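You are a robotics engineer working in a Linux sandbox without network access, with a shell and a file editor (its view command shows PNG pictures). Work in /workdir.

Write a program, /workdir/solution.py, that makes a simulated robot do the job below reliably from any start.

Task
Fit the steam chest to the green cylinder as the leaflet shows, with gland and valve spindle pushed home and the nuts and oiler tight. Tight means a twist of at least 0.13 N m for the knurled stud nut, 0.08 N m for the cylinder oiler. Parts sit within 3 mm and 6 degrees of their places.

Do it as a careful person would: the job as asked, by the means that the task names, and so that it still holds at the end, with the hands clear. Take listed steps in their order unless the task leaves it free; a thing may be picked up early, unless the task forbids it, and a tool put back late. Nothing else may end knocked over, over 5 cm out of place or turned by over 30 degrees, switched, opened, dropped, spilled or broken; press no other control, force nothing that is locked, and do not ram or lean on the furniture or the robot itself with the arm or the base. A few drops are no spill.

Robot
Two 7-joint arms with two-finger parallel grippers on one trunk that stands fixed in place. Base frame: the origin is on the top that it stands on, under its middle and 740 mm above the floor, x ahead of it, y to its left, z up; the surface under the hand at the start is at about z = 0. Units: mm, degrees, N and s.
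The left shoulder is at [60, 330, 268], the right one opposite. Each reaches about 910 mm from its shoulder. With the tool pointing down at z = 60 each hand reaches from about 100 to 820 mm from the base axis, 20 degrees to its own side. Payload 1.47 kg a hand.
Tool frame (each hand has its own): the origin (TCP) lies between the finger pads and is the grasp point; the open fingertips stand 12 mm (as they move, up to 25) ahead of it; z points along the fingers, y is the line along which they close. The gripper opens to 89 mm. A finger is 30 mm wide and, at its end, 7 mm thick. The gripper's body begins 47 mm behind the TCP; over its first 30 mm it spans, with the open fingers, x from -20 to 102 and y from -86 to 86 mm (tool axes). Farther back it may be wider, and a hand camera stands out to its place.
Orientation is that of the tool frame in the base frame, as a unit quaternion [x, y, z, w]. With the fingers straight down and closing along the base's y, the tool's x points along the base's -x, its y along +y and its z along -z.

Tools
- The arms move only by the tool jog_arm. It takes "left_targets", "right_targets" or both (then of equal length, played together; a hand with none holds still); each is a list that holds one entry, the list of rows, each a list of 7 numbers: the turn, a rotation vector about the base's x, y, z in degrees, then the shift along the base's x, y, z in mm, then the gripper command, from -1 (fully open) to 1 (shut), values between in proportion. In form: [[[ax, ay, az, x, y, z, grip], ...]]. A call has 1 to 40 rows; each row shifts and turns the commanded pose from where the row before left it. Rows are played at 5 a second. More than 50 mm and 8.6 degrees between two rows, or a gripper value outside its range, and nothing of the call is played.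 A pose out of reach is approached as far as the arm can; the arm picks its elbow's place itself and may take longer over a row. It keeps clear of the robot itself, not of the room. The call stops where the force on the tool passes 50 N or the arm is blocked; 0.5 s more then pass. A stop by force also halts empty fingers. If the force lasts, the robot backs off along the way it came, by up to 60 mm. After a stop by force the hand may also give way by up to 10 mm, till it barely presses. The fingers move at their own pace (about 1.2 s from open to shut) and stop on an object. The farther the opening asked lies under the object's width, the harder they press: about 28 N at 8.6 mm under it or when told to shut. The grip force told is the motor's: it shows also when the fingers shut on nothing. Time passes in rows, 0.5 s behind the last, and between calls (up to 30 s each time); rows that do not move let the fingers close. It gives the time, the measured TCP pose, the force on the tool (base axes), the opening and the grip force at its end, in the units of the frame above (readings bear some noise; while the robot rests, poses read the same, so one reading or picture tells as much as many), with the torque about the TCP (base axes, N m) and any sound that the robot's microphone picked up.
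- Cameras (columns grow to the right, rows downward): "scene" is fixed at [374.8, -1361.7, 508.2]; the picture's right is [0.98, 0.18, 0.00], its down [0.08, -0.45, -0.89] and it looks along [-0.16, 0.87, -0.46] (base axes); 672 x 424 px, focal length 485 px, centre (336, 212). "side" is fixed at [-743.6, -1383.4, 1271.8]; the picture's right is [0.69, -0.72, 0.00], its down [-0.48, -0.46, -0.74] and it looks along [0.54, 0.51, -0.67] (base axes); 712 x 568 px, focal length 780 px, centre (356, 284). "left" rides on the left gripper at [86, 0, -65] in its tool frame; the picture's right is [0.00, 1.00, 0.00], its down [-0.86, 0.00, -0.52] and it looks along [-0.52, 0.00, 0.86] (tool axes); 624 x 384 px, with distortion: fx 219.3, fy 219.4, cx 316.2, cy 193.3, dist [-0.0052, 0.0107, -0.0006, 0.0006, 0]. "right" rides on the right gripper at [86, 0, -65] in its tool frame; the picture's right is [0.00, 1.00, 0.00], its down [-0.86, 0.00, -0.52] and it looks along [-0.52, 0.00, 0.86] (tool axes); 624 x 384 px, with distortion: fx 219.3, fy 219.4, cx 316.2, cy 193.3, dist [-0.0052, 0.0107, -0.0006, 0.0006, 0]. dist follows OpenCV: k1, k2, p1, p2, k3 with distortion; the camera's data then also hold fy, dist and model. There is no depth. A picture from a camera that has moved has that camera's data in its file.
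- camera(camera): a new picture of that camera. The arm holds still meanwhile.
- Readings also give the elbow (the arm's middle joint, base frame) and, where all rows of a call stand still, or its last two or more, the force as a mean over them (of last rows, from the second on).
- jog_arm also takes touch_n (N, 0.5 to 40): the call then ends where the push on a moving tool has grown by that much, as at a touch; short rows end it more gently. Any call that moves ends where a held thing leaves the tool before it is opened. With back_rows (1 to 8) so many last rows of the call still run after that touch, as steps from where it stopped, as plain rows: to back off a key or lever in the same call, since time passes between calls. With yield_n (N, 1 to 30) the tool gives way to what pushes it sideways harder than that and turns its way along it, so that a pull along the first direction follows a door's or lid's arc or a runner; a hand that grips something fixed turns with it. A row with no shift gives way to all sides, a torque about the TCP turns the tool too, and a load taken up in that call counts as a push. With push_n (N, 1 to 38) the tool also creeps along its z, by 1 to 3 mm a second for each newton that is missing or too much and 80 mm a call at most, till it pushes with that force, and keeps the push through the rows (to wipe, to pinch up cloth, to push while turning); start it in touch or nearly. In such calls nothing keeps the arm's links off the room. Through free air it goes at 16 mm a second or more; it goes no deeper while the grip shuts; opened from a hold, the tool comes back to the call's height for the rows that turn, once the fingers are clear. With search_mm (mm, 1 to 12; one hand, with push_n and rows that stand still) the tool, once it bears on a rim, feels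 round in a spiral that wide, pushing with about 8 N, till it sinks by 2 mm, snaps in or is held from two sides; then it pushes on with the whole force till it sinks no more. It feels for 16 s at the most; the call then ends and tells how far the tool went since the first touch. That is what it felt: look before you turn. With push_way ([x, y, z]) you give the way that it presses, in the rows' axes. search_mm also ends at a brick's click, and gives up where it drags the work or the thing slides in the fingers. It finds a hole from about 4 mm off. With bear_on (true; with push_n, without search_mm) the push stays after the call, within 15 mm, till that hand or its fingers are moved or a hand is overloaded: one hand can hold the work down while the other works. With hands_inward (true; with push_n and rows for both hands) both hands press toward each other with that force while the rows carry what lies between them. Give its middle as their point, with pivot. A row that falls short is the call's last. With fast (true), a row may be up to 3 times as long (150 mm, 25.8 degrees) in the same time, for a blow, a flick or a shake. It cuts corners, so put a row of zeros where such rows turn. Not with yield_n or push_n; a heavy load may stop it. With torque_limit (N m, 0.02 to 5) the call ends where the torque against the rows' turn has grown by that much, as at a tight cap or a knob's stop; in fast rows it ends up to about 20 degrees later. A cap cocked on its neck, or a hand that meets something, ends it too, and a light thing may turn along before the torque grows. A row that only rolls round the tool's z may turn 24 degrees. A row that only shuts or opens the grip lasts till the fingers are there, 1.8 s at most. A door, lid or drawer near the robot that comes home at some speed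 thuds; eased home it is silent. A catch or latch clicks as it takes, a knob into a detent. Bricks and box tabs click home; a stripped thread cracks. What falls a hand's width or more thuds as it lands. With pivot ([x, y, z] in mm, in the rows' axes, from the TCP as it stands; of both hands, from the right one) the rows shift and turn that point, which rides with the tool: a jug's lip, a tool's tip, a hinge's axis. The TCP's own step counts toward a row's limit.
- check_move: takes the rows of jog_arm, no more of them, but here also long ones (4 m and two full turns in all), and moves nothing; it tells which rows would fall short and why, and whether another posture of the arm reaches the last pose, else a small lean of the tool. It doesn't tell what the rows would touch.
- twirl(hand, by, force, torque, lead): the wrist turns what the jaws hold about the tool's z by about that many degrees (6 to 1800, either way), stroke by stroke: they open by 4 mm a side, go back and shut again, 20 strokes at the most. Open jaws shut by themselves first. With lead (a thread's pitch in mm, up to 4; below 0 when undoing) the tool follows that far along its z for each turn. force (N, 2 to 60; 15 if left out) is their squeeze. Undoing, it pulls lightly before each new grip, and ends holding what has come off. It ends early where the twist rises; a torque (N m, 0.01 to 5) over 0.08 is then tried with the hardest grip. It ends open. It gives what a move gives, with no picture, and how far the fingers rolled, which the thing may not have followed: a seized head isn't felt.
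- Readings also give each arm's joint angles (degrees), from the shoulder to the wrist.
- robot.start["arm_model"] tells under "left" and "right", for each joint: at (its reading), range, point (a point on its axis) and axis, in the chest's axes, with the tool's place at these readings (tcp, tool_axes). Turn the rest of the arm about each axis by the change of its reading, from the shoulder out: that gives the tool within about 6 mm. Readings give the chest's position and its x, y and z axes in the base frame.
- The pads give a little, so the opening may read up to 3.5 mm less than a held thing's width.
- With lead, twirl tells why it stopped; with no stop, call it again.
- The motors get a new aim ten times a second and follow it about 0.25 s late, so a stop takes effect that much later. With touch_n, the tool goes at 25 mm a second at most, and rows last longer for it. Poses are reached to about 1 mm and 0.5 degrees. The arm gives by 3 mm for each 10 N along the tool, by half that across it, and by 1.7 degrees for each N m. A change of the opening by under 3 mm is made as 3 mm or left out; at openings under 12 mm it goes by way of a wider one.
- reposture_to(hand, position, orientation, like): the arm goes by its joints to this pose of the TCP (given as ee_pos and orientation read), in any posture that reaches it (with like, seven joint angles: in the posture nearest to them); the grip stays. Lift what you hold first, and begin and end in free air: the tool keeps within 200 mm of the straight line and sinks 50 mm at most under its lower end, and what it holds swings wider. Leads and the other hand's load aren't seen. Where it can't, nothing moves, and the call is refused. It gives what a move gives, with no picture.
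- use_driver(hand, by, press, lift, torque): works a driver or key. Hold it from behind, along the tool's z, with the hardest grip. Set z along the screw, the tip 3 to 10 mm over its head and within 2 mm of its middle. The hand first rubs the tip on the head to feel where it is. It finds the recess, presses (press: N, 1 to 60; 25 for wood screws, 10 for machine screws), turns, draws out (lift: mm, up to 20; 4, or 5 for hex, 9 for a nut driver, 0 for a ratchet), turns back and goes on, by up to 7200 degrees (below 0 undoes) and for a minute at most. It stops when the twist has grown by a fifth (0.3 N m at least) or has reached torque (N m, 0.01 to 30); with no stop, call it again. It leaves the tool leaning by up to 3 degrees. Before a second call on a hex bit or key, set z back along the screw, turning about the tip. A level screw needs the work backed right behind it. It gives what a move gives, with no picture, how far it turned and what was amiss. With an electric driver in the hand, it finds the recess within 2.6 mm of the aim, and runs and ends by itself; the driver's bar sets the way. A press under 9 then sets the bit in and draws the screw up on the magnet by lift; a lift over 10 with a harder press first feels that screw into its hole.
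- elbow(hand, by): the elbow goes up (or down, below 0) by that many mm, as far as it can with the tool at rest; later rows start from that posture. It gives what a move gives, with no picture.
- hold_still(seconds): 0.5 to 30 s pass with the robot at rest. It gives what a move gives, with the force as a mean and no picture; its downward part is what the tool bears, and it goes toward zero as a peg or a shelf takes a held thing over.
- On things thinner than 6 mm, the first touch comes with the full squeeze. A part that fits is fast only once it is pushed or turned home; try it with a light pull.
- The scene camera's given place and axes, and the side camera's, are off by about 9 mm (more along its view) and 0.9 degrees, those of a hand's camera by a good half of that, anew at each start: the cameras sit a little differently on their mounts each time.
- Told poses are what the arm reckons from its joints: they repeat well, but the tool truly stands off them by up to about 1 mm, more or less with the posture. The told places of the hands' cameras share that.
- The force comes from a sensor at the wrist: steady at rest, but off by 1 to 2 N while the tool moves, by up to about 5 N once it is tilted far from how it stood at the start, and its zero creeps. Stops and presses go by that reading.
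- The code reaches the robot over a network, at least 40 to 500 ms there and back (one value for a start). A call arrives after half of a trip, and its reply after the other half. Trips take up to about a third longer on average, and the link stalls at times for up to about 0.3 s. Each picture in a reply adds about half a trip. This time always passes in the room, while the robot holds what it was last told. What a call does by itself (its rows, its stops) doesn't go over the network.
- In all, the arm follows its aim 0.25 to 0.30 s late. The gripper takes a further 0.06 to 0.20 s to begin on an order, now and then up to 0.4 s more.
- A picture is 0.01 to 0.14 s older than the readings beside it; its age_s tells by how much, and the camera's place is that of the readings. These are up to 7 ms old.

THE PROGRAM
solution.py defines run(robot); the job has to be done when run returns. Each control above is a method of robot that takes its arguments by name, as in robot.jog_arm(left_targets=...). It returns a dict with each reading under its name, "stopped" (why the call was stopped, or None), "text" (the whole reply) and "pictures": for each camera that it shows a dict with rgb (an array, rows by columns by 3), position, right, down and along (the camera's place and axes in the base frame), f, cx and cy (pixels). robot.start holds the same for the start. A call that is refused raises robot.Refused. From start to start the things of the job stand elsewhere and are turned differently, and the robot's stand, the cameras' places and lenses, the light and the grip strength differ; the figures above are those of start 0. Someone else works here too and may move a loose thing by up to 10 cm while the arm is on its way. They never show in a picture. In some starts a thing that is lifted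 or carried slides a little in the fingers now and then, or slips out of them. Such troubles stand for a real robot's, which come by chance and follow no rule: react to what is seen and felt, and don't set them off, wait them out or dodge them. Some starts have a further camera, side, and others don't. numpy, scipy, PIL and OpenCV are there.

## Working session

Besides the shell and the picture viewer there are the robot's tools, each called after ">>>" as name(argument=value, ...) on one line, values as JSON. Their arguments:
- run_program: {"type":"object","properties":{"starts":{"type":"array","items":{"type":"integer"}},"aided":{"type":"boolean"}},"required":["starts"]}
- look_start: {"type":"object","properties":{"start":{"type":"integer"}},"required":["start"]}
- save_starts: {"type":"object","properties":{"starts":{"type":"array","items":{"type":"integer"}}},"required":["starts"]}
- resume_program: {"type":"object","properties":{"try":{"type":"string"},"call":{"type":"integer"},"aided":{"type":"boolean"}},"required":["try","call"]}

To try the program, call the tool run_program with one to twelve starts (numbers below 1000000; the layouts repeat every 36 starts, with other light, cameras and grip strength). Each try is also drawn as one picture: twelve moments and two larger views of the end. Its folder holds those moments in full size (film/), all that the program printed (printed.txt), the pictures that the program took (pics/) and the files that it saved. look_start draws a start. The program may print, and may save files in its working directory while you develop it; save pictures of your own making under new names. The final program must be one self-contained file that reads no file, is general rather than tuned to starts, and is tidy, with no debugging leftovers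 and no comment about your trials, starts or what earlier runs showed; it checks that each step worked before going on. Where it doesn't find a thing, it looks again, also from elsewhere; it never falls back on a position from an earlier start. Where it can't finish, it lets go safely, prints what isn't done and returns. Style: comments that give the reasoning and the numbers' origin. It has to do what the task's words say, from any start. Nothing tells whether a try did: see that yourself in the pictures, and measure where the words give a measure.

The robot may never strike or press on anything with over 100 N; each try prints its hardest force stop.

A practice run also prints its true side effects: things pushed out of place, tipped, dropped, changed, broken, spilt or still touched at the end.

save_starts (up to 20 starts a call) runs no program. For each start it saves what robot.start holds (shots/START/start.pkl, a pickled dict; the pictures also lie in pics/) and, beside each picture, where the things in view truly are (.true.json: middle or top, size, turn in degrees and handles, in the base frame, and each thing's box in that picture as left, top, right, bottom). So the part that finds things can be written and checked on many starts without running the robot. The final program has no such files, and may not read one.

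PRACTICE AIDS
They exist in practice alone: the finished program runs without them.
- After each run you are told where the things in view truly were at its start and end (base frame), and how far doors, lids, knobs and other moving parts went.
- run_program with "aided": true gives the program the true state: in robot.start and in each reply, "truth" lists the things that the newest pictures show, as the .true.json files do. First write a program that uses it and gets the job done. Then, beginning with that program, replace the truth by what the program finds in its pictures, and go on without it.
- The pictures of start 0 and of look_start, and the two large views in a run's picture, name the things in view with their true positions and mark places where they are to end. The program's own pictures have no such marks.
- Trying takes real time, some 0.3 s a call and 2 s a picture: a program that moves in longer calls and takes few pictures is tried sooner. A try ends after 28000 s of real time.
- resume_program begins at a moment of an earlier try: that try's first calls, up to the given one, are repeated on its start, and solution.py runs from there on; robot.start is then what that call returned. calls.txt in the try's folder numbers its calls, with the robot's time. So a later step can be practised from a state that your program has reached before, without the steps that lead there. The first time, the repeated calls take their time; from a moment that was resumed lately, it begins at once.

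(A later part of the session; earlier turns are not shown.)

```bash
cd /workdir; cat src/c_find.py
```

```text
# ------------------------------------------------------------------------------------------
# Finding the parts
# ------------------------------------------------------------------------------------------
COUNTS = {"cylinder": 1, "gasket": 2, "valve": 1, "chest": 1, "gland": 1, "spindle": 1,
          "cover": 1, "nut": 4, "oiler": 1}
KEY_COLOUR = {"cylinder": "steel", "gasket": "copper", "valve": "bronze", "chest": "steel",
              "gland": "brass", "spindle": "steel", "cover": "green", "nut": "brass",
              "oiler": "brass"}
STANDS = {"gasket": "rack", "spindle": "rest"}


def lying(kind, pitch=0, roll=0):
    """A part's pose when it lies on the mat, tipped that way."""
    at = pose(pitch=pitch, roll=roll)
    return moved(at, -apply(at, SHAPES[kind].corners)[:, 2].min() * Z)


# How each part can lie, and after how many degrees of yaw it looks the same again. The first
# way is the one in which it is laid out; it may come to lie in the others later.
RESTING = {
    "cylinder": [(pose(), 360)],
    "gasket": [(pose(20 * Z), 180), (pose(), 180)],
    "valve": [(pose(), 180), (lying("valve", roll=90), 360), (lying("valve", 90), 360),
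              (lying("valve", roll=180), 180)],
    "chest": [(pose(), 180)],
    "gland": [(lying("gland"), 360), (lying("gland", 90), 60)],
    "spindle": [(pose(25 * Z), 360), (lying("spindle", -2.5), 360)],
    "cover": [(pose(), 180)],
    "nut": [(pose(), 1), (lying("nut", 90), 180)],
    "oiler": [(lying("oiler", 86), 360), (pose(), 1)],
}


def scale(view, thing):
    """Pixels per millimetre at a thing."""
    return view.focal[0] / max(apply(inv(view.camera), thing.centre)[2], 30)


def silhouette(view, thing, unhidden, border):
    """A thing drawn on a cutout of the picture with a border of some millimetres: the colours'
    numbers, which of those pixels show, and the cutout's slices."""
    pixels = view.pixels(apply(thing.pose, thing.shape.corners))
    border = border * scale(view, thing) + 2
    low = np.clip(pixels.min(0) - border, 0, view.size - 1).astype(int)
    high = np.clip(pixels.max(0) + border, low + 1, view.size).astype(int)
    canvas = np.zeros((high - low)[::-1], np.uint8)
    view.paint(thing, canvas, low)
    cutout = slice(low[1], high[1]), slice(low[0], high[0])
    return canvas, unhidden[cutout], cutout


def likeness(view, thing, unhidden):
    """How well a thing's colours fill its outline and end there, from 0 to 1. Small patches
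    count for more than their area, as it is they that tell one end from the other."""
    canvas, shows, cutout = silhouette(view, thing, unhidden, 6)
    total, weights = 0.0, 1e-6
    for number, colour in enumerate(COLOURS[1:], 2):
        mine = shows & (canvas == number)
        if mine.any():
            seen, area = view.colours[colour][cutout], mine.sum()
            spilt = seen[shows & (canvas == 0)].sum() * (colour == KEY_COLOUR.get(thing.kind))
            total += np.sqrt(area) * seen[mine].sum() / (area + spilt)
            weights += np.sqrt(area)
    return float(total / weights)


def share_in_sight(view, thing, unhidden):
    pixels = view.pixels(apply(thing.pose, thing.shape.skin))
    inside = view.inside(pixels, 1)
    column, row = pixels[inside].round().astype(int).T
    return unhidden[row, column].sum() / len(pixels)


def on_our_mat(view, thing, unhidden):
    """The other kits on the bench and the leaflet's drawings have the same colours, but
    they are not surrounded by the blue mat."""
    canvas, shows, cutout = silhouette(view, thing, unhidden, 25)
    around = shows & (canvas == 0)
    return around.any() and view.colours["mat"][cutout][around].mean() > 0.3


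def blobs(view, colour, unhidden):
    """The middle and the area of each patch of a colour."""
    mask = ((view.colours[colour] > 0.4) & unhidden).astype(np.uint8)
    _, _, stats, middles = cv2.connectedComponentsWithStats(mask)
    return [(middle, area) for middle, area in zip(middles[1:], stats[1:, 4]) if area > 30]


def lay_on(view, thing, middle, unhidden):
    """Shift a thing along the bench until its key colour has its middle at a pixel. Returns
    the area that this colour then covers."""
    area = 0
    for _ in range(2):
        canvas, shows, cutout = silhouette(view, thing, unhidden, 0)
        rows, columns = np.nonzero(shows & (canvas == COLOURS.index(KEY_COLOUR[thing.kind]) + 1))
        area = len(rows)
        if area:
            now = columns.mean() + cutout[1].start, rows.mean() + cutout[0].start
            level = thing.centre[2]
            thing.pose = moved(thing.pose, view.on_level(middle, level) - view.on_level(now, level))
    return area


def nudge(view, thing, unhidden):
    """Shift and turn a thing for as long as its colours fit better."""
    step, best = 0.08 * thing.shape.radius, likeness(view, thing, unhidden)
    for own_shift, yaw in ((X, 0), (Y, 0), (ORIGIN, 4), (X, 0), (Y, 0)):
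        for sign in (-1, 1):
            for _ in range(5):
                shift = turn(heading(thing.pose[:, 0]) * Z) @ own_shift * step * sign
                trial = thing.at(pose(thing.centre + shift, sign * yaw) @ pose(-thing.centre)
                                 @ thing.pose)
                score = likeness(view, trial, unhidden)
                if score <= best:
                    break
                best, thing.pose = score, trial.pose


def sliding(thing, shift=2.0, degrees=3.0, rise=0.0):
    """The motions of a thing that rests on something level, in the form that fit_edges takes."""
    back, middle = thing.pose[:3, :3].T, thing.shape.middle
    up = back @ Z
    return np.array([np.r_[shift * back @ X, ORIGIN], np.r_[shift * back @ Y, ORIGIN],
                     np.r_[rise * up, ORIGIN],
                     np.r_[np.radians(degrees) * np.cross(middle, up), degrees * up]]).T


def sharpen(view, thing, others=()):
    """Take a thing's pose from where its colours put it to where its edges are."""
    pixel = 1 / scale(view, thing)
    reach = 3 * pixel + 0.06 * thing.shape.radius
    view.scan(thing, lattice((X, reach, 0.75 * pixel), (Y, reach, 0.75 * pixel)),
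              lattice((Z, 9, 3)), others)
    fit_edges([view], {thing: sliding(thing)}, others, reaches=(2, 1.5))


def stand_agrees(view, thing, known):
    """A gasket or the spindle lies raised if, and only if, there is wood under it."""
    if thing.kind not in STANDS:
        return True
    level = RESTING[thing.kind][0][0][2, 3]
    stand = Thing(STANDS[thing.kind], pose((*thing.pose[:2, 3], level), heading(thing.pose[:, 0])))
    return (likeness(view, stand, view.unhidden([thing, *known])) > 0.25) == on_stand(thing)


def on_stand(thing):
    return thing.kind in STANDS and 15 < thing.pose[2, 3] < 30


def find(view, kinds, known=(), as_laid_out=False):
    """The parts of these kinds that a view shows, other than the known things. A true match
    scores 1.3 to 1.9 for colours and edges together; chance matches stay below."""
    unhidden, found = view.unhidden(known), []
    patches = {colour: blobs(view, colour, unhidden) for colour in map(KEY_COLOUR.get, kinds)}
    for kind in kinds:
        for (middle, area), (way, (resting, period)) in itertools.product(
                patches[KEY_COLOUR[kind]], enumerate(RESTING[kind][:1 if as_laid_out else None])):
            centre = apply(resting, SHAPES[kind].middle)
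            spot = view.on_level(middle, centre[2])
            tries = [Thing(kind, pose(spot, yaw) @ pose(-centre) @ resting)
                     for yaw in range(0, period, 8 if kind == "spindle" else 15)]
            if norm(spot - view.camera[:3, 3]) > 520 \
                    or not 0.35 < lay_on(view, tries[0], middle, unhidden) / area < 3.5:
                continue
            for thing in tries[1:]:
                lay_on(view, thing, middle, unhidden)
            tries.sort(key=lambda thing: -likeness(view, thing, unhidden))
            if likeness(view, tries[0], unhidden) < 0.3 or not on_our_mat(view, tries[0], unhidden):
                continue
            # The colours of the likeliest may fit nearly as well when turned; the edges decide.
            turned = [t for t in tries if norm(difference(t.pose, tries[0].pose)[1]) > 50]
            for thing in [tries[0]] + turned[:1]:
                nudge(view, thing, unhidden)
                sharpen(view, thing, known)
                colours, edges = likeness(view, thing, unhidden), view.support(thing, known)
                thing.score = colours + edges - 0.05 * (way > 0)
                thing.colours, thing.edges = colours, edges
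                if thing.score > 1.1 and edges > 0.35 and stand_agrees(view, thing, known) \
                        and share_in_sight(view, thing, unhidden) > 0.6:
                    found.append(thing)
    return best_apart(found)


def overlap(a, b):
    """Whether one thing's middle lies within the other, or within 8 mm of it."""
    def within(thing, point):
        own, corners = apply(inv(thing.pose), point), thing.shape.corners
        return (own > corners.min(0) - 8).all() and (own < corners.max(0) + 8).all()
    return within(a, np.r_[b.centre[:2], a.centre[2]]) or within(b, np.r_[a.centre[:2], b.centre[2]])


def best_apart(things):
    """Of things that claim the same spot, only the one with the best score. A piece of a large
    part can pass for a small part, so size counts too."""
    kept = []
    for thing in sorted(things, key=lambda t: -t.score - 0.004 * t.shape.radius):
        if not any(overlap(thing, other) for other in kept):
            kept.append(thing)
    return kept


def rod_end(views, cylinder):
    """1 if the piston rod is at the cylinder's +x end, -1 if at the other. It leaves the end
    cover through a brass nut."""
    votes = sum(end * view.sample("brass", apply(cylinder.pose, [(63 * end, 0, 51)])).sum()
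                for view in views for end in (-1, 1))
    return 1 if votes >= 0 else -1


def bore_end(view, chest, others=()):
    """1 if the view shows the chest's bore at its +x end, -1 if at the other, 0 if it can't
    tell. The bore is a grey patch, 12.4 mm wide, in one of the two green end faces."""
    eye = apply(inv(chest.pose), view.camera[:3, 3])
    end = int(np.sign(eye[0]))
    middle = np.array([end * PLATE[0], 0, 13])
    bore, beside = (apply(chest.pose, [middle + (0, y, z) for y in ys for z in (-2, 0, 2)])
                    for ys in ((-3, 0, 3), (-16, -13, 13, 16)))
    height = 12.4 * end * unit(eye - middle)[0] * scale(view, chest)
    if height < 4 or not view.shows(np.vstack([bore, beside]),
                                    [other for other in others if other is not chest]).all():
        return 0
    bore, beside = view.sample("green", bore).mean(), view.sample("green", beside).mean()
    return 0 if beside < 0.8 else end if bore < 0.4 else -end if bore > 0.9 else 0


def map_the_rest(views, things):
    """Heights, on Ground's grid, of what stands on the bench besides the known things.

    Whatever no view shows as bare mat is an obstacle. The large pale ones are leaflets, which
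    lean back from their front edge and rise by 1.4 mm for each millimetre. The others are
    pieces of other kits, about 30 mm high."""
    cell = 5
    grid = np.moveaxis(np.indices(Ground.SIZE // cell), 0, -1) * cell + Ground.CORNER + cell / 2
    points = np.dstack([grid, np.zeros(grid.shape[:2])])
    looked_at, blue, green, pale = np.zeros((4, *grid.shape[:2]), np.uint8)
    for view in views:
        pixels = view.pixels(points)
        column, row = np.moveaxis(np.clip(pixels.round().astype(int), 0, view.size - 1), -1, 0)
        shows = view.inside(pixels) & view.unhidden()[row, column] \
            & (norm(points - view.camera[:3, 3], axis=2) < 640)
        looked_at |= shows
        for seen, colour in ((blue, "mat"), (green, "green"), (pale, "steel")):
            mask = cv2.erode((view.colours[colour] > 0.4).astype(np.uint8), np.ones((3, 3)))
            _, labels, stats, _ = cv2.connectedComponentsWithStats(mask)
            seen |= shows & ((labels > 0) & (stats[labels, 4] > 1500))[row, column]
    known = (Ground(things).height(points) > 0).astype(np.uint8)
    # Closing by 100 mm bridges the drawings; opening by as much leaves nothing but leaflets.
    paper = cv2.morphologyEx(pale & ~blue & ~known & (grid[..., 0] > 280), cv2.MORPH_CLOSE,
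                             np.ones((21, 21))) & ~blue
    paper = cv2.morphologyEx(paper, cv2.MORPH_OPEN, np.ones((15, 21)))
    heights = np.minimum(1.4 * cell * np.cumsum(np.maximum.accumulate(paper), 0), 200)
    # A part also hides a strip of mat beside it, which is no obstacle.
    pieces = looked_at & ~blue & ~green & ~cv2.dilate(known, np.ones((11, 11)))
    pieces = cv2.morphologyEx(pieces, cv2.MORPH_OPEN, np.ones((3, 3))) * (grid[..., 0] > 0)
    heights = np.maximum(cv2.dilate(heights, np.ones((3, 3))), 30 * pieces)
    return np.kron(heights, np.ones((cell, cell))).astype(np.float32)
```

```bash
cd /workdir; cat src/d_motion.py
```

```text
# ------------------------------------------------------------------------------------------
# Moving the arms
# ------------------------------------------------------------------------------------------
class Setback(Exception):
    """A step did not go as planned. It may be tried again."""


class Dropped(Setback):
    """What the hand held has left the fingers."""


class FellShort(Setback):
    """The arm did not get where it was sent."""


DOWN = pose(pitch=180)


def tool_pose(xyz, yaw, lean=0, roll=0):
    """Fingers down. At yaw 0 the camera is on the side of -x; a lean lowers the camera."""
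    return pose(xyz, yaw, -lean, roll) @ DOWN


def attitude(tool):
    """Yaw, lean and roll, as tool_pose takes them."""
    m = tool @ DOWN
    return np.degrees([np.arctan2(m[1, 0], m[0, 0]), np.arcsin(np.clip(m[2, 0], -1, 1)),
                       np.arctan2(m[2, 1], m[2, 2])])


class Ground:
    """The height of all that stands on the bench, on a millimetre grid. The hands come from
    above, so this is all that is needed to keep them clear."""
    CORNER, SIZE = np.array([-300, -1300]), np.array([1200, 2600])
    RING = np.array([(0, 0)] + [(np.cos(a), np.sin(a)) for a in np.arange(8) * np.pi / 4])

    def __init__(self, things, heights=None):
        self.z = np.zeros(self.SIZE, np.float32)
        solids = [apply(t.pose, corners) for t in things for _, corners, _ in t.shape.solids]
        for corners in sorted(solids, key=lambda c: c[:, 2].max()):
            cells = ((corners[:, :2] - self.CORNER)[:, ::-1] * 16).astype(np.int32)
            cv2.fillConvexPoly(self.z, cv2.convexHull(cells), corners[:, 2].max(), shift=4)
        if heights is not None:
            np.maximum(self.z, heights, out=self.z)

    def height(self, points, margin=0):
        """The greatest height within margin of each point."""
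        cells = points[..., None, :2] + margin * self.RING - self.CORNER + 0.5
        i, j = np.moveaxis(np.clip(cells, 0, self.SIZE - 1).astype(int), -1, 0)
        return self.z[i, j].max(-1)

    def room(self, points, margin):
        """How far the points may sink, if they keep margin away from things sideways."""
        return (points[..., 2] - self.height(points, margin)).min(-1)


class Arm:
    CRUISE = 200        # an empty hand's height: 25 mm of finger and 15 to spare over the oiler

    def __init__(self, robot, side):
        self.robot, self.side, self.reply = robot, side, robot.start
        model = robot.start["arm_model"][side]
        self.shoulder = np.add(robot.start["chest position"], model["point"][0])
        self.roll_sign = np.sign(np.dot(model["axis"][6], model["tool_axes"][2]))
        self.told_mount = inv(self.tool) @ camera_pose(robot.start["pictures"][side])
        self.mount_error, self.calibrated = np.eye(4), False
        self.mat_colour = np.array([-0.25, 0, 4.4])     # as View.colours last measured it
        self.aim, self.landings = self.tool, 1      # the pose that the motors were last told
        self.opening = FULL_OPENING
        self.holding = self.in_hand = None          # a Thing, and its pose in the tool frame
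        self.taken_from = None                      # where that lay before
        self.way_out = None                         # from a seat: the pose to withdraw to
        self.parked = False

    @property
    def tool(self):
        rotation = Rotation.from_quat(self.reply[self.side + "_orientation"]).as_matrix()
        return rigid(rotation, self.reply[self.side + "_ee_pos"])

    @property
    def width(self):
        return self.reply[self.side + "_width"]

    @property
    def force(self):
        return np.array(self.reply[self.side + "_force"], float)

    @property
    def wrench(self):
        """The force and the torque on the tool."""
        return np.array([self.force, self.reply[self.side + "_wrist_torque"]], float)

    @property
    def roll(self):
        """The last joint's angle, counted about the tool's z."""
        return self.roll_sign * self.reply[self.side + "_joint angles"][6]

    def look(self):
        return View(self.robot.camera(camera=self.side)["pictures"][self.side], self)

    def rows(self, start, poses, step, angle):
        grip = float(np.clip(1 - 2 * self.opening / FULL_OPENING, -1, 1))
        rows = []
        for a, b in zip([start] + poses, poses):
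            shift, degrees = difference(a, b)
            count = max(1, int(np.ceil(max(norm(shift) / step, norm(degrees) / angle) - 1e-6)))
            rows += [[*map(float, np.r_[degrees, shift] / count), grip]] * count
        return rows

    def take_reply(self, reply, touching):
        """Keep track of the commanded pose. The joints move in steps, so single readings
        scatter by 0.3 mm about it; in free air their running mean tells it better."""
        self.reply, self.parked = reply, False
        shift, degrees = difference(self.aim, self.tool)
        fell_short = not touching and (norm(shift) > 4 or norm(degrees) > 2)
        if reply["stopped"] or fell_short:
            self.aim, self.landings = self.tool, 0
        elif not touching:
            self.landings = min(self.landings + 1, 5)
            self.aim = moved(self.aim, shift / self.landings, degrees / self.landings)
        if self.holding:
            self.holding.pose = self.tool @ self.in_hand
            if "left the tool" in (reply["stopped"] or ""):
                raise Dropped(f"the {self.holding.kind} slipped out of the fingers")
        if "passed its limit" in (reply["stopped"] or ""):
            raise Setback("the hand met something")
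        if fell_short and not reply["stopped"]:
            raise FellShort("the arm fell short of its aim")

    def move(self, *poses, step=40, angle=8, touching=False, **options):
        """Go through the poses in straight lines. Returns why the call ended early, or None."""
        rows = self.rows(self.aim, list(poses), step, angle)
        for first in range(0, len(rows), 40):
            for row in rows[first:first + 40]:
                self.aim = moved(self.aim, row[3:6], row[:3])
            reply = self.robot.jog_arm(**{self.side + "_targets": [rows[first:first + 40]]},
                                       **options)
            self.take_reply(reply, touching)
            if reply["stopped"]:
                return reply["stopped"]
        return None

    def shift(self, by, **options):
        return self.move(moved(self.aim, by), **options)

    def true_up(self, goal):
        """The arm stops up to 1 mm off its aim; take that out, as far as the readings show it."""
        for _ in range(3):
            shift = (goal - self.tool)[:3, 3] * (1, 1, 0)
            if norm(shift) > 0.35:
                self.shift(np.clip(0.8 * shift, -1, 1), touching=True)

    def press(self, poses, newtons, way, **options):
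        """Go through poses while the robot's force control keeps up a push along a way."""
        stopped = self.move(*poses, push_n=newtons, push_way=[float(c) for c in way],
                            touching=True, **options)
        self.aim = moved(self.aim, ((self.tool - self.aim)[:3, 3] @ way) * way)
        return stopped

    def wiggle(self, way, radius):
        """Push a part lightly along a way while it circles three times, out and back in, and
        rocks a little, so that it passes over the place where it drops in."""
        a = unit(np.cross(way, Y if abs(way[2]) > 0.5 else Z))
        b, phases = np.cross(way, a), np.linspace(0, np.pi, 25)[1:]
        self.press([moved(self.aim, radius * abs(np.sin(t)) ** 0.7
                          * (np.cos(6 * t) * a + np.sin(6 * t) * b), 0.4 * np.sin(10 * t) * way)
                    for t in phases], 3, way)

    def relax(self, zero, way, turning=True):
        """Follow what has pushed the tool across a way, or twisted it, since the wrench read
        zero. The arm gives by 1.5 to 3 mm for 10 N, and by 1.7 degrees for each N m."""
        force, torque = self.wrench - zero
        force, torque = force - (force @ way) * way, (torque @ way) * way * turning
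        if norm(force) > 1 or norm(torque) > 0.08:
            self.move(moved(self.aim, np.clip(0.2 * force, -2, 2), 1.7 * torque), touching=True)

    def grip(self, opening):
        self.opening = float(np.clip(opening, 0, FULL_OPENING))
        self.move(self.aim, touching=True)

    def rolled(self, degrees):
        """Poses that turn the tool about its own z."""
        count = int(abs(degrees) / 24) + 1
        return [self.aim @ pose(yaw=degrees * (i + 1) / count) for i in range(count)]

    def can_follow(self, poses):
        """Ask the robot whether the arm reaches all of these poses, one after the other."""
        for step in (60, 120, 240):     # check_move takes long rows, but no more than 40
            kept = [self.aim]
            for here, following in zip(poses, poses[1:]):
                (shift, degrees), onward = difference(kept[-1], here), difference(here, following)
                corner = min(norm(shift), norm(onward[0])) > 3 and \
                    angle_between(shift, onward[0]) > 50
                if corner or norm(shift) + 2 * norm(degrees) > step:
                    kept.append(here)
            if len(kept) <= 40:
                rows = self.rows(self.aim, kept[1:] + poses[-1:], 1e4, 180)
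                try:
                    reply = self.robot.check_move(**{self.side + "_targets": [rows]})
                except self.robot.Refused:
                    return False
                return "fall short" not in reply["text"]
        return False

    def usual_roll(self, tool):
        """About where the last joint stands at a pose, with the elbow up."""
        return wrap(heading(tool[:3, 3] - self.shoulder) + 180 - attitude(tool)[0])

    def out_in_the_open(self, place):
        """A place moved ahead until the hand can turn freely there: 260 mm from the arm's
        own column, 200 mm from the other arm's and from the pole at the origin."""
        place = np.array(place, float)
        x, y = self.shoulder[:2]
        for column_x, column_y, radius in ((x, y, 260), (x, -y, 200), (0, 0, 200)):
            if abs(place[1] - column_y) < radius:
                place[0] = max(place[0], column_x + np.sqrt(radius ** 2
                                                            - (place[1] - column_y) ** 2))
        return place

    def routes(self, start, roll, goal, ground, body, cruise=0):
        """Ways from start to goal, one for each way round that the wrist may have: each is a
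        list of poses and the wrist's roll at its end. The hand leaves the columns before it
        turns, and keeps its body (points in the tool frame) 15 mm clear of the ground."""
        a, b = (np.r_[m[:3, 3], attitude(m)] for m in (start, goal))
        usual = roll + wrap(self.usual_roll(start) - roll)
        swing = wrap(heading(b[:3] - self.shoulder) - heading(a[:3] - self.shoulder))
        final = self.usual_roll(goal)
        finals = [f for f in (final, final - 360 * np.sign(final)) if abs(f) < 215]
        for final in sorted(finals, key=lambda f: abs(f - usual) * (abs(f) < 185) + 9 * abs(f)
                            * (abs(f) >= 185)):
            b[3] = a[3] + swing - (final - usual)
            turning = abs(b[3] - a[3]) > 30
            stops, open_legs = [a, b], []
            if turning or norm(b[:2] - a[:2]) > 110:
                leave, enter = self.out_in_the_open(a), self.out_in_the_open(b)
                upright = [g * (1, 1, 1, 1, 0, 0) if turning and abs(g[4]) > 20 else g
                           for g in (leave, enter)]
                stops, open_legs = [a, leave, *upright, enter, b], [1, 2, 3]
            places, in_the_open = [a], [False]
            for leg, (p, q) in enumerate(zip(stops, stops[1:])):
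                count = int(np.ceil(max(norm((q - p)[:2]) / 36, norm((q - p)[3:]) / 7.6)))
                for t in np.arange(1, count + 1) / max(count, 1):
                    place = p + (q - p) * t
                    places.append(self.out_in_the_open(place) if leg in open_legs else place)
                    in_the_open.append(leg in open_legs)
            places = np.array(places)
            places[:, 2] = self.heights(places, np.array(in_the_open), a[2], b[2], ground, body,
                                        cruise)
            poses = [tool_pose(p[:3], *p[3:]) for p in places]
            yield poses[int(places[0, 2] < a[2] + 1):] + [goal] * int(
                places[-1, 2] > b[2] + 0.01 or len(places) == 1), final

    @staticmethod
    def heights(places, in_the_open, first, last, ground, body, cruise):
        """The tool's height along a way. The arm cuts corners by some 30 mm, so it rises that
        much ahead of a high thing, and it does not dip between two of them."""
        run = np.r_[0, np.cumsum(norm(np.diff(places[:, :2], axis=0), axis=1))]
        needed = np.array([15 - ground.room(apply(tool_pose(p[:3] * (1, 1, 0), *p[3:]), body), 15)
                           for p in places])
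        apart = np.abs(run[:, None] - run)
        z = (needed - 1.5 * np.maximum(apart - 36, 0)).max(1)
        z[[0, -1]] = needed[[0, -1]]
        climb = np.minimum(first + 1.5 * run, last + 1.5 * (run[-1] - run))
        z = np.maximum(z, np.where(in_the_open, np.minimum(climb, cruise), 0))
        z = np.maximum(z, np.maximum(first - 1.2 * run, last - 1.2 * (run[-1] - run)))
        return np.minimum(np.maximum.accumulate(z), np.maximum.accumulate(z[::-1])[::-1])

    def body(self, load=None):
        """Points on the hand, and on a load (a Thing in the tool frame)."""
        points = hand_shape(round(self.opening)).skin
        if load is None and self.holding:
            load = self.holding.at(self.in_hand)
        return points if load is None else np.vstack([points, apply(load.pose, load.shape.skin)])

    def travel(self, goal, ground, then=()):
        """Go to a pose over whatever lies between; False if the arm can't, or can't go on to
        the poses in then. A load is carried low, so that it can't fall far."""
        cruise = 0 if self.holding else self.CRUISE
        for poses, _ in self.routes(self.aim, self.roll, goal, ground, self.body(), cruise):
            if self.can_follow(poses + list(then)):
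                way = [self.aim] + poses
                try:
                    stopped = self.move(*poses, step=49, angle=8.5)
                except FellShort:
                    # It keeps farther from the robot than the check foresaw: back out again.
                    reached = np.argmin([norm(np.r_[difference(self.tool, at)]) for at in way])
                    self.move(*way[reached::-1][:5], touching=True)
                    self.aim = self.tool
                    return False
                if stopped:
                    raise Setback(stopped)
                return True
        return False

    def strain(self, tool):
        """How awkward a pose is likely to be for this arm; infinite if it is out of reach.
        The last joint lies 247 mm behind the TCP and reaches 724 mm from the shoulder."""
        wrist = apply(tool, (0, 0, -247)) - self.shoulder
        radius = norm(wrist[:2])
        stretch = np.hypot(radius - 76, wrist[2]) + 76
        # The arm also has to pass the pole, and the other arm's column with its bulky joints.
        pole, other = (norm(foot - np.clip(foot @ wrist[:2] / radius ** 2, 0, 1) * wrist[:2])
                       for foot in (-self.shoulder[:2], -2 * self.shoulder[:2] * (0, 1)))
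        if stretch > 730 or radius < 150 or pole < 90 or other < 130:
            return np.inf
        return (0.3 * max(0, 250 - radius) + 0.3 * max(0, stretch - 620) + 0.02 * radius
                + 0.8 * max(0, 160 - pole) + 0.5 * max(0, 220 - other)
                + 0.6 * max(0, abs(self.usual_roll(tool)) - 140))
```

```bash
cd /workdir; cat src/e_plan.py
```

```text
# ------------------------------------------------------------------------------------------
# Choosing a grip
# ------------------------------------------------------------------------------------------
def patch(xs=(0,), ys=(0,), zs=(0,)):
    return np.array(list(itertools.product(xs, ys, zs)), float)


# A hold is a closing direction and a width, the points where the pads may bear (all in the
# part's frame), and how far the pad has to reach beyond such a point for it to count.
Hold = collections.namedtuple("Hold", "across width points reach")
HOLDS = {
    "gasket": [Hold(Y, 58, patch(xs=range(-42, 43, 2)), 2.5)],
    "valve": [Hold(Y, 28, patch(xs=range(-14, 15, 2), zs=range(7, 22, 2)), 1),
              Hold(X, 30, patch(ys=range(-13, 14, 2), zs=range(7, 22, 2)), 1)],
    "chest": [Hold(Y, 58, patch(xs=range(-42, 43, 3), zs=range(9, 26, 3)), 1)],
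    "gland": [Hold(across, 23, patch(xs=range(1, 14)), 4) for across in Shape.spokes(X, 6)[:3]],
    "spindle": [Hold(Y, 15, patch(xs=range(1, 24)), 4)],
    "cover": [Hold(Y, 58, patch(xs=range(-42, 43, 2), zs=(3, 4.5, 6)), 1)],
    "nut": [Hold(across, 17.6, patch(zs=range(3, 12)), 1) for across in Shape.spokes(Z, 12)[:6]],
    "oiler": [Hold(across, 25.6, patch(zs=range(17, 31)), 3)
              for across in Shape.spokes(Z, 12)[:6]],
}
LEANS = (0, 10, -10, 20, -20, 30, -30, 43, -43, 55, -55)
HOVER = 55      # from this far above a grip, the camera sees the part ahead of the fingers

# The grip is the tool's pose in the part's frame. The part has to be let go lift above its
# goal if the fingers would otherwise touch down first.
Plan = collections.namedtuple("Plan", "arm grip width opening goal lift")


@functools.lru_cache(maxsize=None)
def finger_points(*openings):
    """The leading edges of the fingers, at each of some openings."""
    rim = [(x, y, 0) for x in (-15, -7.5, 0, 7.5, 15) for y in (0, 7)]
    rim += [(x, 14, -8) for x in (-12, 0, 12)]
    rim += [(x, y, z) for x in (-15, 15) for y in (0, 7) for z in (-6, -12, -20, -30)]
    return np.array([(x, side * (opening / 2 + y), tip_reach(opening) + z)
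                     for opening in openings for side in (-1, 1) for x, y, z in rim])


def pad_places(hold, frame, centred):
    """Ways to shift the tool from a frame so that the pads bear well, and what each costs."""
    points = apply(inv(frame), hold.points)[:, ::2]
    slides, depths = (a.ravel() for a in np.meshgrid([0] if centred else np.arange(-24, 25, 2.0),
                                                    np.arange(-8, 18, 1.0)))
    bears = (np.abs(points[:, 0] - slides[:, None]) <= 15 - hold.reach / 2) \
        & (points[:, 1] <= depths[:, None] - hold.reach + 0.01)
    share = bears / np.maximum(bears.sum(1, keepdims=True), 1)
    middle = share @ points
    # What keeps a part from swinging between the pads is the length along which they bear.
    length = np.sqrt(12 * np.maximum((share @ points ** 2 - middle ** 2).sum(1), 1e-6))
    # The farther they reach past it, the farther it can slide before it falls.
    spare = depths - points[:, 1].min()
    cost = (150 / length + 12 * (1 - bears.sum(1) / max(bears.sum(1).max(), 1)) + 0.1 * depths
            + 0.3 * np.abs(middle[:, 0] - slides) + 0.5 * np.abs(middle[:, 0])
            + np.maximum(0, 14 - spare))
    good = length > 5
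    return np.c_[slides, 0 * slides, depths - tip_reach(hold.width)][good], cost[good]


def complete_plan(arm, thing, hold, frame, goal, ground, screwed):
    """The best place for the pads that leaves the hand clear at both ends, with its cost."""
    shifts, cost = pad_places(hold, frame, screwed)
    width, start, end = hold.width, thing.pose @ frame, goal @ frame
    # A gasket is gripped past its underside, so it has to fall the last bit along the studs.
    fall = np.clip(SHOULDER - 1.5 - goal[2, 3], 0, 12) if thing.kind == "gasket" else 0
    lift = 1.5 - ground.room(apply(end, finger_points(width, width + 8) + shifts[:, None]), 2.5)
    for gap, extra in ((7, 0), (4, 10)):
        points = finger_points(width, width + gap, width + 2 * gap) + shifts[:, None]
        clear = (ground.room(apply(start, points), 0.5 * gap) >= 1.5) & (lift <= fall + 0.01)
        if clear.any():
            best = np.where(clear, cost, np.inf).argmin()
            grip = frame @ pose(shifts[best])
            body = hand_shape(round(width + 2 * gap)).skin
            body = body[body[:, 2] < -25]
            if min(ground.room(apply(at @ grip, body), 5) for at in (thing.pose, goal)) > 5:
                return cost[best] + extra, Plan(arm, grip, width, width + 2 * gap, goal,
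                                                max(lift[best], 0))
    return np.inf, None


def plans(arms, thing, goals, ground, screwed=False):
    """Ways to take a part and bring it to one of the goals, each a pose with a cost, without
    letting go in between; the best first. One to be screwed on is gripped along its axis."""
    queue = []
    for hold, side, lean in itertools.product(HOLDS[thing.kind], (-1, 1), LEANS):
        across = side * thing.pose[:3, :3] @ hold.across
        start = tool_pose(apply(thing.pose, hold.points.mean(0)), heading(across) - 90, lean)
        frame = inv(thing.pose) @ start
        if abs(across[2]) > 0.2 or screwed and frame[2, 2] > -0.999:
            continue
        # Leaning back from the spindle's head, the camera can see its tip.
        blind = thing.kind == "spindle" and frame[0, 2] > -0.3 or 0
        blind = blind or thing.kind == "spindle" and frame[0, 0] < 0
        for arm in arms:
            effort = 12 if arm.parked else min(10, 0.2 * norm(difference(arm.aim, start)[1]))
            effort += arm.strain(start) + 0.3 * abs(lean) + 35 * blind + 0.3 * hold.width
            for goal, extra in goals if effort < np.inf else ():
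                end = goal @ frame
                if abs(end[2, 1]) < 0.1 and end[2, 2] < -0.5:
                    cost = effort + extra + arm.strain(end) + 0.3 * angle_between(end[:3, 2], -Z)
                    queue.append((cost, len(queue), None, (arm, thing, hold, frame, goal)))
    heapq.heapify(queue)
    while queue and queue[0][0] < np.inf:
        cost, number, plan, draft = heapq.heappop(queue)
        if plan:
            yield plan
        else:
            extra, plan = complete_plan(*draft, ground, screwed)
            heapq.heappush(queue, (cost + extra, number, plan, None))
```

```bash
cd /workdir; cat src/f_job.py
```

```text
# ------------------------------------------------------------------------------------------
# Knowing where things are, and moving them about
# ------------------------------------------------------------------------------------------
class Bench:
    """The two arms, and what is known of the things before them."""

    def __init__(self, robot):
        self.left, self.right = self.arms = [Arm(robot, "left"), Arm(robot, "right")]
        self.columns = [Thing("column", pose(foot * (1, 1, 0)))
                        for foot in (self.left.shoulder, self.right.shoulder, ORIGIN)]
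        self.cylinder = None
        self.parts = []
        self.stands = {}        # for a gasket or the spindle: the wood that it lies or lay on
        self.heights = None     # of the leaflet and the other kits
        self.bore_known = False

    def assembly(self):
        return [self.cylinder] + [part for part in self.parts if part.seat is not None]

    def loose(self, kind=None):
        return [part for part in self.parts if part.seat is None and kind in (None, part.kind)
                and not any(part is arm.holding for arm in self.arms)]

    def ground(self, without=None, columns=False):
        things = self.assembly() + self.loose() + list(self.stands.values()) + self.columns * columns
        return Ground([thing for thing in things if thing not in (None, without)], self.heights)

    def park(self, arm):
        """Out to the arm's own side, clear of the other arm wherever that may work."""
        side = np.sign(arm.shoulder[1])
        if not arm.parked:
            arm.opening = FULL_OPENING
            self.go(arm, tool_pose((160, 690 * side, 300), 180 + 60 * side))
            arm.parked = True

    def use(self, arm):
        self.park(self.left if arm is self.right else self.right)

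    def go(self, arm, goal, then=()):
        if not arm.travel(goal, self.ground(), then):
            raise Setback(f"the {arm.side} arm finds no way")

    # ---- looking -------------------------------------------------------------------------
    def survey(self, x=330, z=250):
        """Pictures of the whole mat from above, every 230 mm. The kit lies within about half
        a metre of the cylinder, which stands before the robot."""
        views, middle = [], self.cylinder and self.cylinder.pose[1, 3]
        for arm, side in ((self.left, 1), (self.right, -1)):
            for y in side * np.array([115, 345, 575, 805]):
                far = abs(y) > 400 and side > 0 if middle is None else abs(y - middle) > 600
                self.use(arm)
                arm.opening = FULL_OPENING
                if not far and arm.travel(tool_pose((x, y, z), 180 + 90 * side, -20), self.ground()):
                    views.append(arm.look())
                    for cylinder in find(views[-1], ["cylinder"]) if middle is None else ():
                        middle = cylinder.pose[1, 3] if cylinder.score > 1.3 else None
        return views

    def take_stock(self, views, as_laid_out):
        """The loose parts are those that the views show best, as many as the kit has left."""
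        found = []
        for view in views:
            for part in find(view, list(HOLDS), self.assembly(), as_laid_out):
                part.score += 0.4 * share_in_sight(view, part, view.unhidden(self.assembly())) \
                    - norm(part.centre - view.camera[:3, 3]) / 1500
                if abs(part.centre[1] - self.cylinder.pose[1, 3]) < 620:
                    found.append(part)
        self.parts = [part for part in self.parts if part.seat is not None]
        self.bore_known = False
        for part in best_apart(found):
            if sum(other.kind == part.kind for other in self.parts) < COUNTS[part.kind]:
                self.parts.append(part)
                self.now_lies(part, part.pose)
        heights = map_the_rest(views, self.assembly() + self.parts + list(self.stands.values()))
        self.heights = heights if as_laid_out else np.minimum(self.heights, heights)

    def now_lies(self, part, at):
        part.pose = at
        if on_stand(part):
            self.stands[part] = Thing(STANDS[part.kind], at)

    def set_up(self):
        """Find the cylinder and the parts, and calibrate both cameras on them."""
        views = []
        for x in (330, 220, 420):
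            views += self.survey(x)
            if self.cylinder is None:
                found = best_apart([thing for view in views for thing in find(view, ["cylinder"])])
                if not found:
                    continue
                self.cylinder = found[0]
                self.cylinder.pose = found[0].pose @ pose(yaw=90 - 90 * rod_end(views, found[0]))
                self.take_stock(views, True)
            for arm in (self.right, self.left):
                views += [] if arm.calibrated else self.calibrate(arm)
            self.take_stock(views, True)
            if len(self.parts) == sum(COUNTS.values()) - 1:
                return
        if self.cylinder is None:
            raise Setback("the cylinder is nowhere to be seen")

    def calibrate(self, arm):
        """Calibrate on the cylinder or, if that is far from this arm, on one of the plates.
        Returns the views taken."""
        def awkwardness(thing):
            return abs(norm((thing.pose[:3, 3] - arm.shoulder)[:2]) - 400) \
                - 150 * (thing is self.cylinder)

        self.use(arm)
        plates = [part for part in self.loose() if part.kind in ("gasket", "chest", "cover")]
        for anchor in sorted([self.cylinder] + plates, key=awkwardness):
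            views, away = [], heading(anchor.pose[:3, 3] - arm.shoulder)
            for yaw, aside in ((90, -40), (90, 40), (180, 0), (270, 0)):
                z = 160 if anchor is self.cylinder else anchor.centre[2] + 100
                tool = tool_pose((*anchor.pose[:2, 3], z), away + yaw) @ pose((-10, aside, 0))
                if arm.travel(self.clear_of_ground(arm, tool), self.ground()):
                    views.append(arm.look())
            before, copy = arm.mount_error, anchor.at(anchor.pose)
            if len(views) >= 3 and calibrate(views, copy) > 0.55:
                anchor.pose, arm.calibrated = copy.pose, True
                return views
            arm.mount_error = before
        raise Setback(f"the {arm.side} camera could not be calibrated")

    def clear_of_ground(self, arm, tool, room=10):
        """A tool pose, raised if need be until the hand and its load have that much room."""
        sink = self.ground().room(apply(tool, arm.body()), room)
        return moved(tool, max(0, room - sink) * Z)

    def notice(self, view, wanted):
        """Follow up the loose parts around the wanted one: they may have been moved. Returns
        whether the view shows the wanted one."""
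        known, seen = self.assembly(), []
        unhidden = view.unhidden(known)
        for part in self.loose():
            if norm(part.centre - wanted.centre) < 150 and share_in_sight(view, part, unhidden) > 0.6:
                copy = part.at(part.pose)
                sharpen(view, copy, known)
                colours, edges = likeness(view, copy, unhidden), view.support(copy, known)
                if colours + edges > 1.45 or edges > 0.85:
                    self.now_lies(part, copy.pose)
                    seen.append(part)
        missed = [part for part in self.loose() if part not in seen
                  and norm(part.centre - wanted.centre) < 260]
        for found in find(view, sorted({part.kind for part in missed}), known + seen):
            same = [part for part in self.loose(found.kind) if part not in seen]
            part = min(same, key=lambda p: norm(p.centre - found.centre), default=None)
            if part in missed and norm(part.centre - found.centre) < 150 and (
                    found.score > 1.3 or part is wanted and overlap(part, found)):
                self.now_lies(part, found.pose)
                self.bore_known &= part.kind != "chest"
                seen.append(part)
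        for chest in seen:
            end = bore_end(view, chest, known + self.loose()) if chest.kind == "chest" else 0
            if end:
                chest.pose, self.bore_known = chest.pose @ pose(yaw=90 - 90 * end), True
        return wanted in seen

    def views_of(self, point, sides):
        """Pictures of a point, each from one of the sides (headings from it to the camera),
        taken by whichever arm gets there more easily."""
        options = []
        for arm, side, lean in itertools.product(self.arms, sides, (0, -20, 20)):
            # The camera is then 200 mm away, and looks down at 50 degrees.
            tool = tool_pose(point, side + 180, lean) @ pose((40, 0, -90))
            options.append((arm.strain(tool) + 0.5 * abs(lean) + 15 * arm.parked, len(options),
                            arm, side, tool))
        done = []
        for strain, _, arm, side, tool in sorted(options):
            if strain < np.inf and side not in done:
                self.use(arm)
                arm.opening = FULL_OPENING
                if arm.travel(self.clear_of_ground(arm, tool), self.ground()):
                    done.append(side)
                    yield arm.look()

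    def look_for(self, part):
        """Look around where a part was last seen, and failing that over the whole mat."""
        for view in itertools.islice(self.views_of(part.centre, (0, 90, 180, 270)), 3):
            if self.notice(view, part):
                return
        self.take_stock(self.survey(), False)
        raise Setback(f"the {part.kind} was not where it had been")

    def find_bore(self, chest):
        ends = heading(chest.pose[:, 0]) + np.array([0, 180, 35, 215, -35, 145])
        for view in self.views_of(chest.centre, ends):
            if not self.notice(view, chest):
                self.look_for(chest)
            if self.bore_known:
                return
        raise Setback("neither end of the chest could be seen")

    # ---- handling ------------------------------------------------------------------------
    def pick_up(self, part, goals, screwed=False):
        """Take a part so that it can be brought to one of the goals. Returns the plan, or None
        if no arm has such a grip."""
        out_of_reach, seen_by, seen_from = [], None, None
        for _ in range(6):
            if part.kind == "chest" and not self.bore_known:
                self.find_bore(part)
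            for plan in plans(self.arms, part, goals, self.ground(part, True), screwed):
                arm, tool = plan.arm, part.pose @ plan.grip
                if not any(other is arm and norm(difference(at, tool)[1]) < 8
                           for other, at in out_of_reach):
                    self.use(arm)
                    arm.opening = plan.opening
                    if arm.travel(moved(tool, HOVER * Z), self.ground(), [tool]):
                        break
                    out_of_reach.append((arm, tool))
            else:
                return None
            # The arm's errors change with its posture, so the last look is from about here.
            if arm is seen_by and norm(np.r_[difference(seen_from, arm.aim)]) < 35:
                arm.taken_from = part.pose
                self.grasp(plan, part)
                arm.shift(8 * Z, step=3)
                arm.shift(22 * Z, step=8)
                return plan
            seen_from = arm.aim
            seen_by = arm if self.notice(arm.look(), part) else self.look_for(part)
        raise Setback(f"the {part.kind} could not be made out from close by")

    def grasp(self, plan, part):
        """From above, close the fingers on a part."""
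        arm, tool = plan.arm, part.pose @ plan.grip
        arm.opening = plan.opening
        arm.move(tool, step=4, touch_n=6)
        if norm(difference(arm.tool, tool)[0]) > 2.5:
            raise Setback(f"the fingers met something on the way to the {part.kind}")
        # The fingers press hardest from 8.6 mm under the width on.
        arm.grip(plan.width - 10 if plan.width > 24 else 0)
        if not -4.5 < arm.width - plan.width < 2:
            raise Setback(f"the fingers did not close on the {part.kind} as they should")
        arm.holding, arm.in_hand = part, inv(plan.grip)

    def measure_load(self, view):
        """Where the held part really is. It can slide between the pads and swing about the
        closing direction, but little else."""
        arm, part = view.arm, view.arm.holding
        part.pose, others = view.tool @ arm.in_hand, self.assembly()
        x, y, z = view.tool[:3, :3].T
        back, pads = arm.in_hand[:3, :3].T, apply(inv(arm.in_hand), tip_reach(arm.width) * Z)
        motions = np.array([np.r_[size * back @ way, ORIGIN] for size, way in
                            ((1.5, X), (0.4, Y), (0.8, Z))]
                           + [np.r_[np.radians(size) * np.cross(pads, back @ way), size * back @ way]
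                              for size, way in ((0.3, X), (0.8, Y), (0.4, Z))]).T
        view.scan(part, lattice((x, 3, 0.3), (y, 1.2, 0.3)), [ORIGIN], others)
        fit_edges([view], {part: motions}, others)
        if view.support(part, others) < 0.5:
            part.pose = view.tool @ arm.in_hand
            view.scan(part, lattice((x, 12, 0.7), (z, 10, 1)), lattice((y, 24, 3)), others)
            fit_edges([view], {part: 2 * motions}, others)
            if view.support(part, others) < 0.4:
                raise Setback(f"the {part.kind} can't be made out in the fingers")
        arm.in_hand = inv(view.tool) @ part.pose

    def let_go(self, arm):
        """Open by 5 mm a side, and lift the hand off."""
        arm.holding = arm.way_out = None
        arm.grip(arm.width + 12)
        arm.shift(10 * Z, step=4)
        arm.shift(35 * Z, step=15)

    def put_down(self, arm, goal):
        """Set the held part down at a pose on the bench."""
        part = arm.holding
        self.go(arm, moved(goal, 30 * Z) @ inv(arm.in_hand))
        self.measure_load(arm.look())
        tool = goal @ inv(arm.in_hand)
        arm.move(moved(tool, 5 * Z), step=5, touch_n=6)
        arm.move(moved(tool, -2 * Z), step=1, touch_n=2, touching=True)
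        self.let_go(arm)
        self.now_lies(part, goal)

    def recover(self, setback):
        """Bring both hands, empty, out into free air."""
        for arm in self.arms:
            part, arm.aim = arm.holding, arm.tool
            if part and not isinstance(setback, Dropped):
                if arm.way_out is not None:
                    arm.move(arm.way_out, step=2, touch_n=15, touching=True)
                    arm.way_out = None
                self.put_down(arm, arm.taken_from)
            elif not arm.parked:
                self.let_go(arm)
                if part:
                    part.pose = moved(part.pose, -apply(part.pose, part.shape.corners)[:, 2].min() * Z)
                    self.look_for(part)

    def free_spots(self, part):
        """Places with room for the fingers all round a part, in easy reach of the arm that
        works at the cylinder, and near to where the part is."""
        ground, y = self.ground(part), self.cylinder.pose[1, 3]
        spots = patch(range(200, 441, 20), y + np.arange(-300, 301, 20))
        radius = part.shape.radius + 45
        taken = np.max([ground.height(spots + r * way, 12) for r in np.arange(0, radius, 12)
                        for way in Shape.spokes(Z, 16)], 0)
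        tall = np.max([ground.height(spots + r * way, 20) for r in (60, 100, 140)
                       for way in Shape.spokes(Z, 16)], 0)
        columns = np.min([norm(spots - column.pose[:3, 3], axis=1) for column in self.columns], 0)
        cost = (20 * taken + 2 * tall + 3 * np.maximum(0, 290 - columns)
                + 0.5 * norm(spots - part.centre, axis=1))
        chosen = []
        for spot in spots[np.argsort(cost)]:
            if len(chosen) < 3 and all(norm(spot - other) > 90 for other in chosen):
                chosen.append(spot)
        return chosen

    def rearrange(self, part, goals, screwed):
        """Set a part down the right way up, where it can be gripped for its goals. If one move
        can't do that, move it out into the open or tip it part of the way."""
        ground, places = self.ground(part, True), []
        up = part.pose[2, :3]
        for (number, spot), (resting, period) in itertools.product(
                enumerate(self.free_spots(part)), RESTING[part.kind]):
            for yaw in range(0, 360, 30) if not on_stand(Thing(part.kind, resting)) else ():
                at = pose(spot, yaw) @ resting
                ready = next(plans(self.arms, part.at(at), goals[::len(goals) // 3 + 1], ground,
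                                   screwed), None)
                same_way_up = angle_between(at[2, :3], up) < 20
                places.append((at, 10 * number + (0 if ready else 150 + 50 * same_way_up)))
        plan = self.pick_up(part, places)
        if plan is None:
            raise Setback(f"neither arm can get at the {part.kind}")
        self.put_down(plan.arm, plan.goal)

    def fetch(self, kind, seats, screwed=False):
        """Get a part of this kind into a hand, ready for one of the seats. Returns the plan
        and that seat."""
        for x in (330, 220, 420):
            if not self.loose(kind):
                self.take_stock(self.survey(x, 210), False)
        if not self.loose(kind):
            raise Setback(f"no {kind} is to be seen")
        part = min(self.loose(kind), key=lambda p: norm(p.centre - self.cylinder.centre))
        goals = [(self.cylinder.pose @ seat, 0) for seat in seats]
        for _ in range(4):
            plan = self.pick_up(part, goals, screwed)
            if plan:
                return plan, inv(self.cylinder.pose) @ plan.goal
            self.rearrange(part, goals, screwed)
        raise Setback(f"there is no grip from which the {kind} can be fitted")
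```

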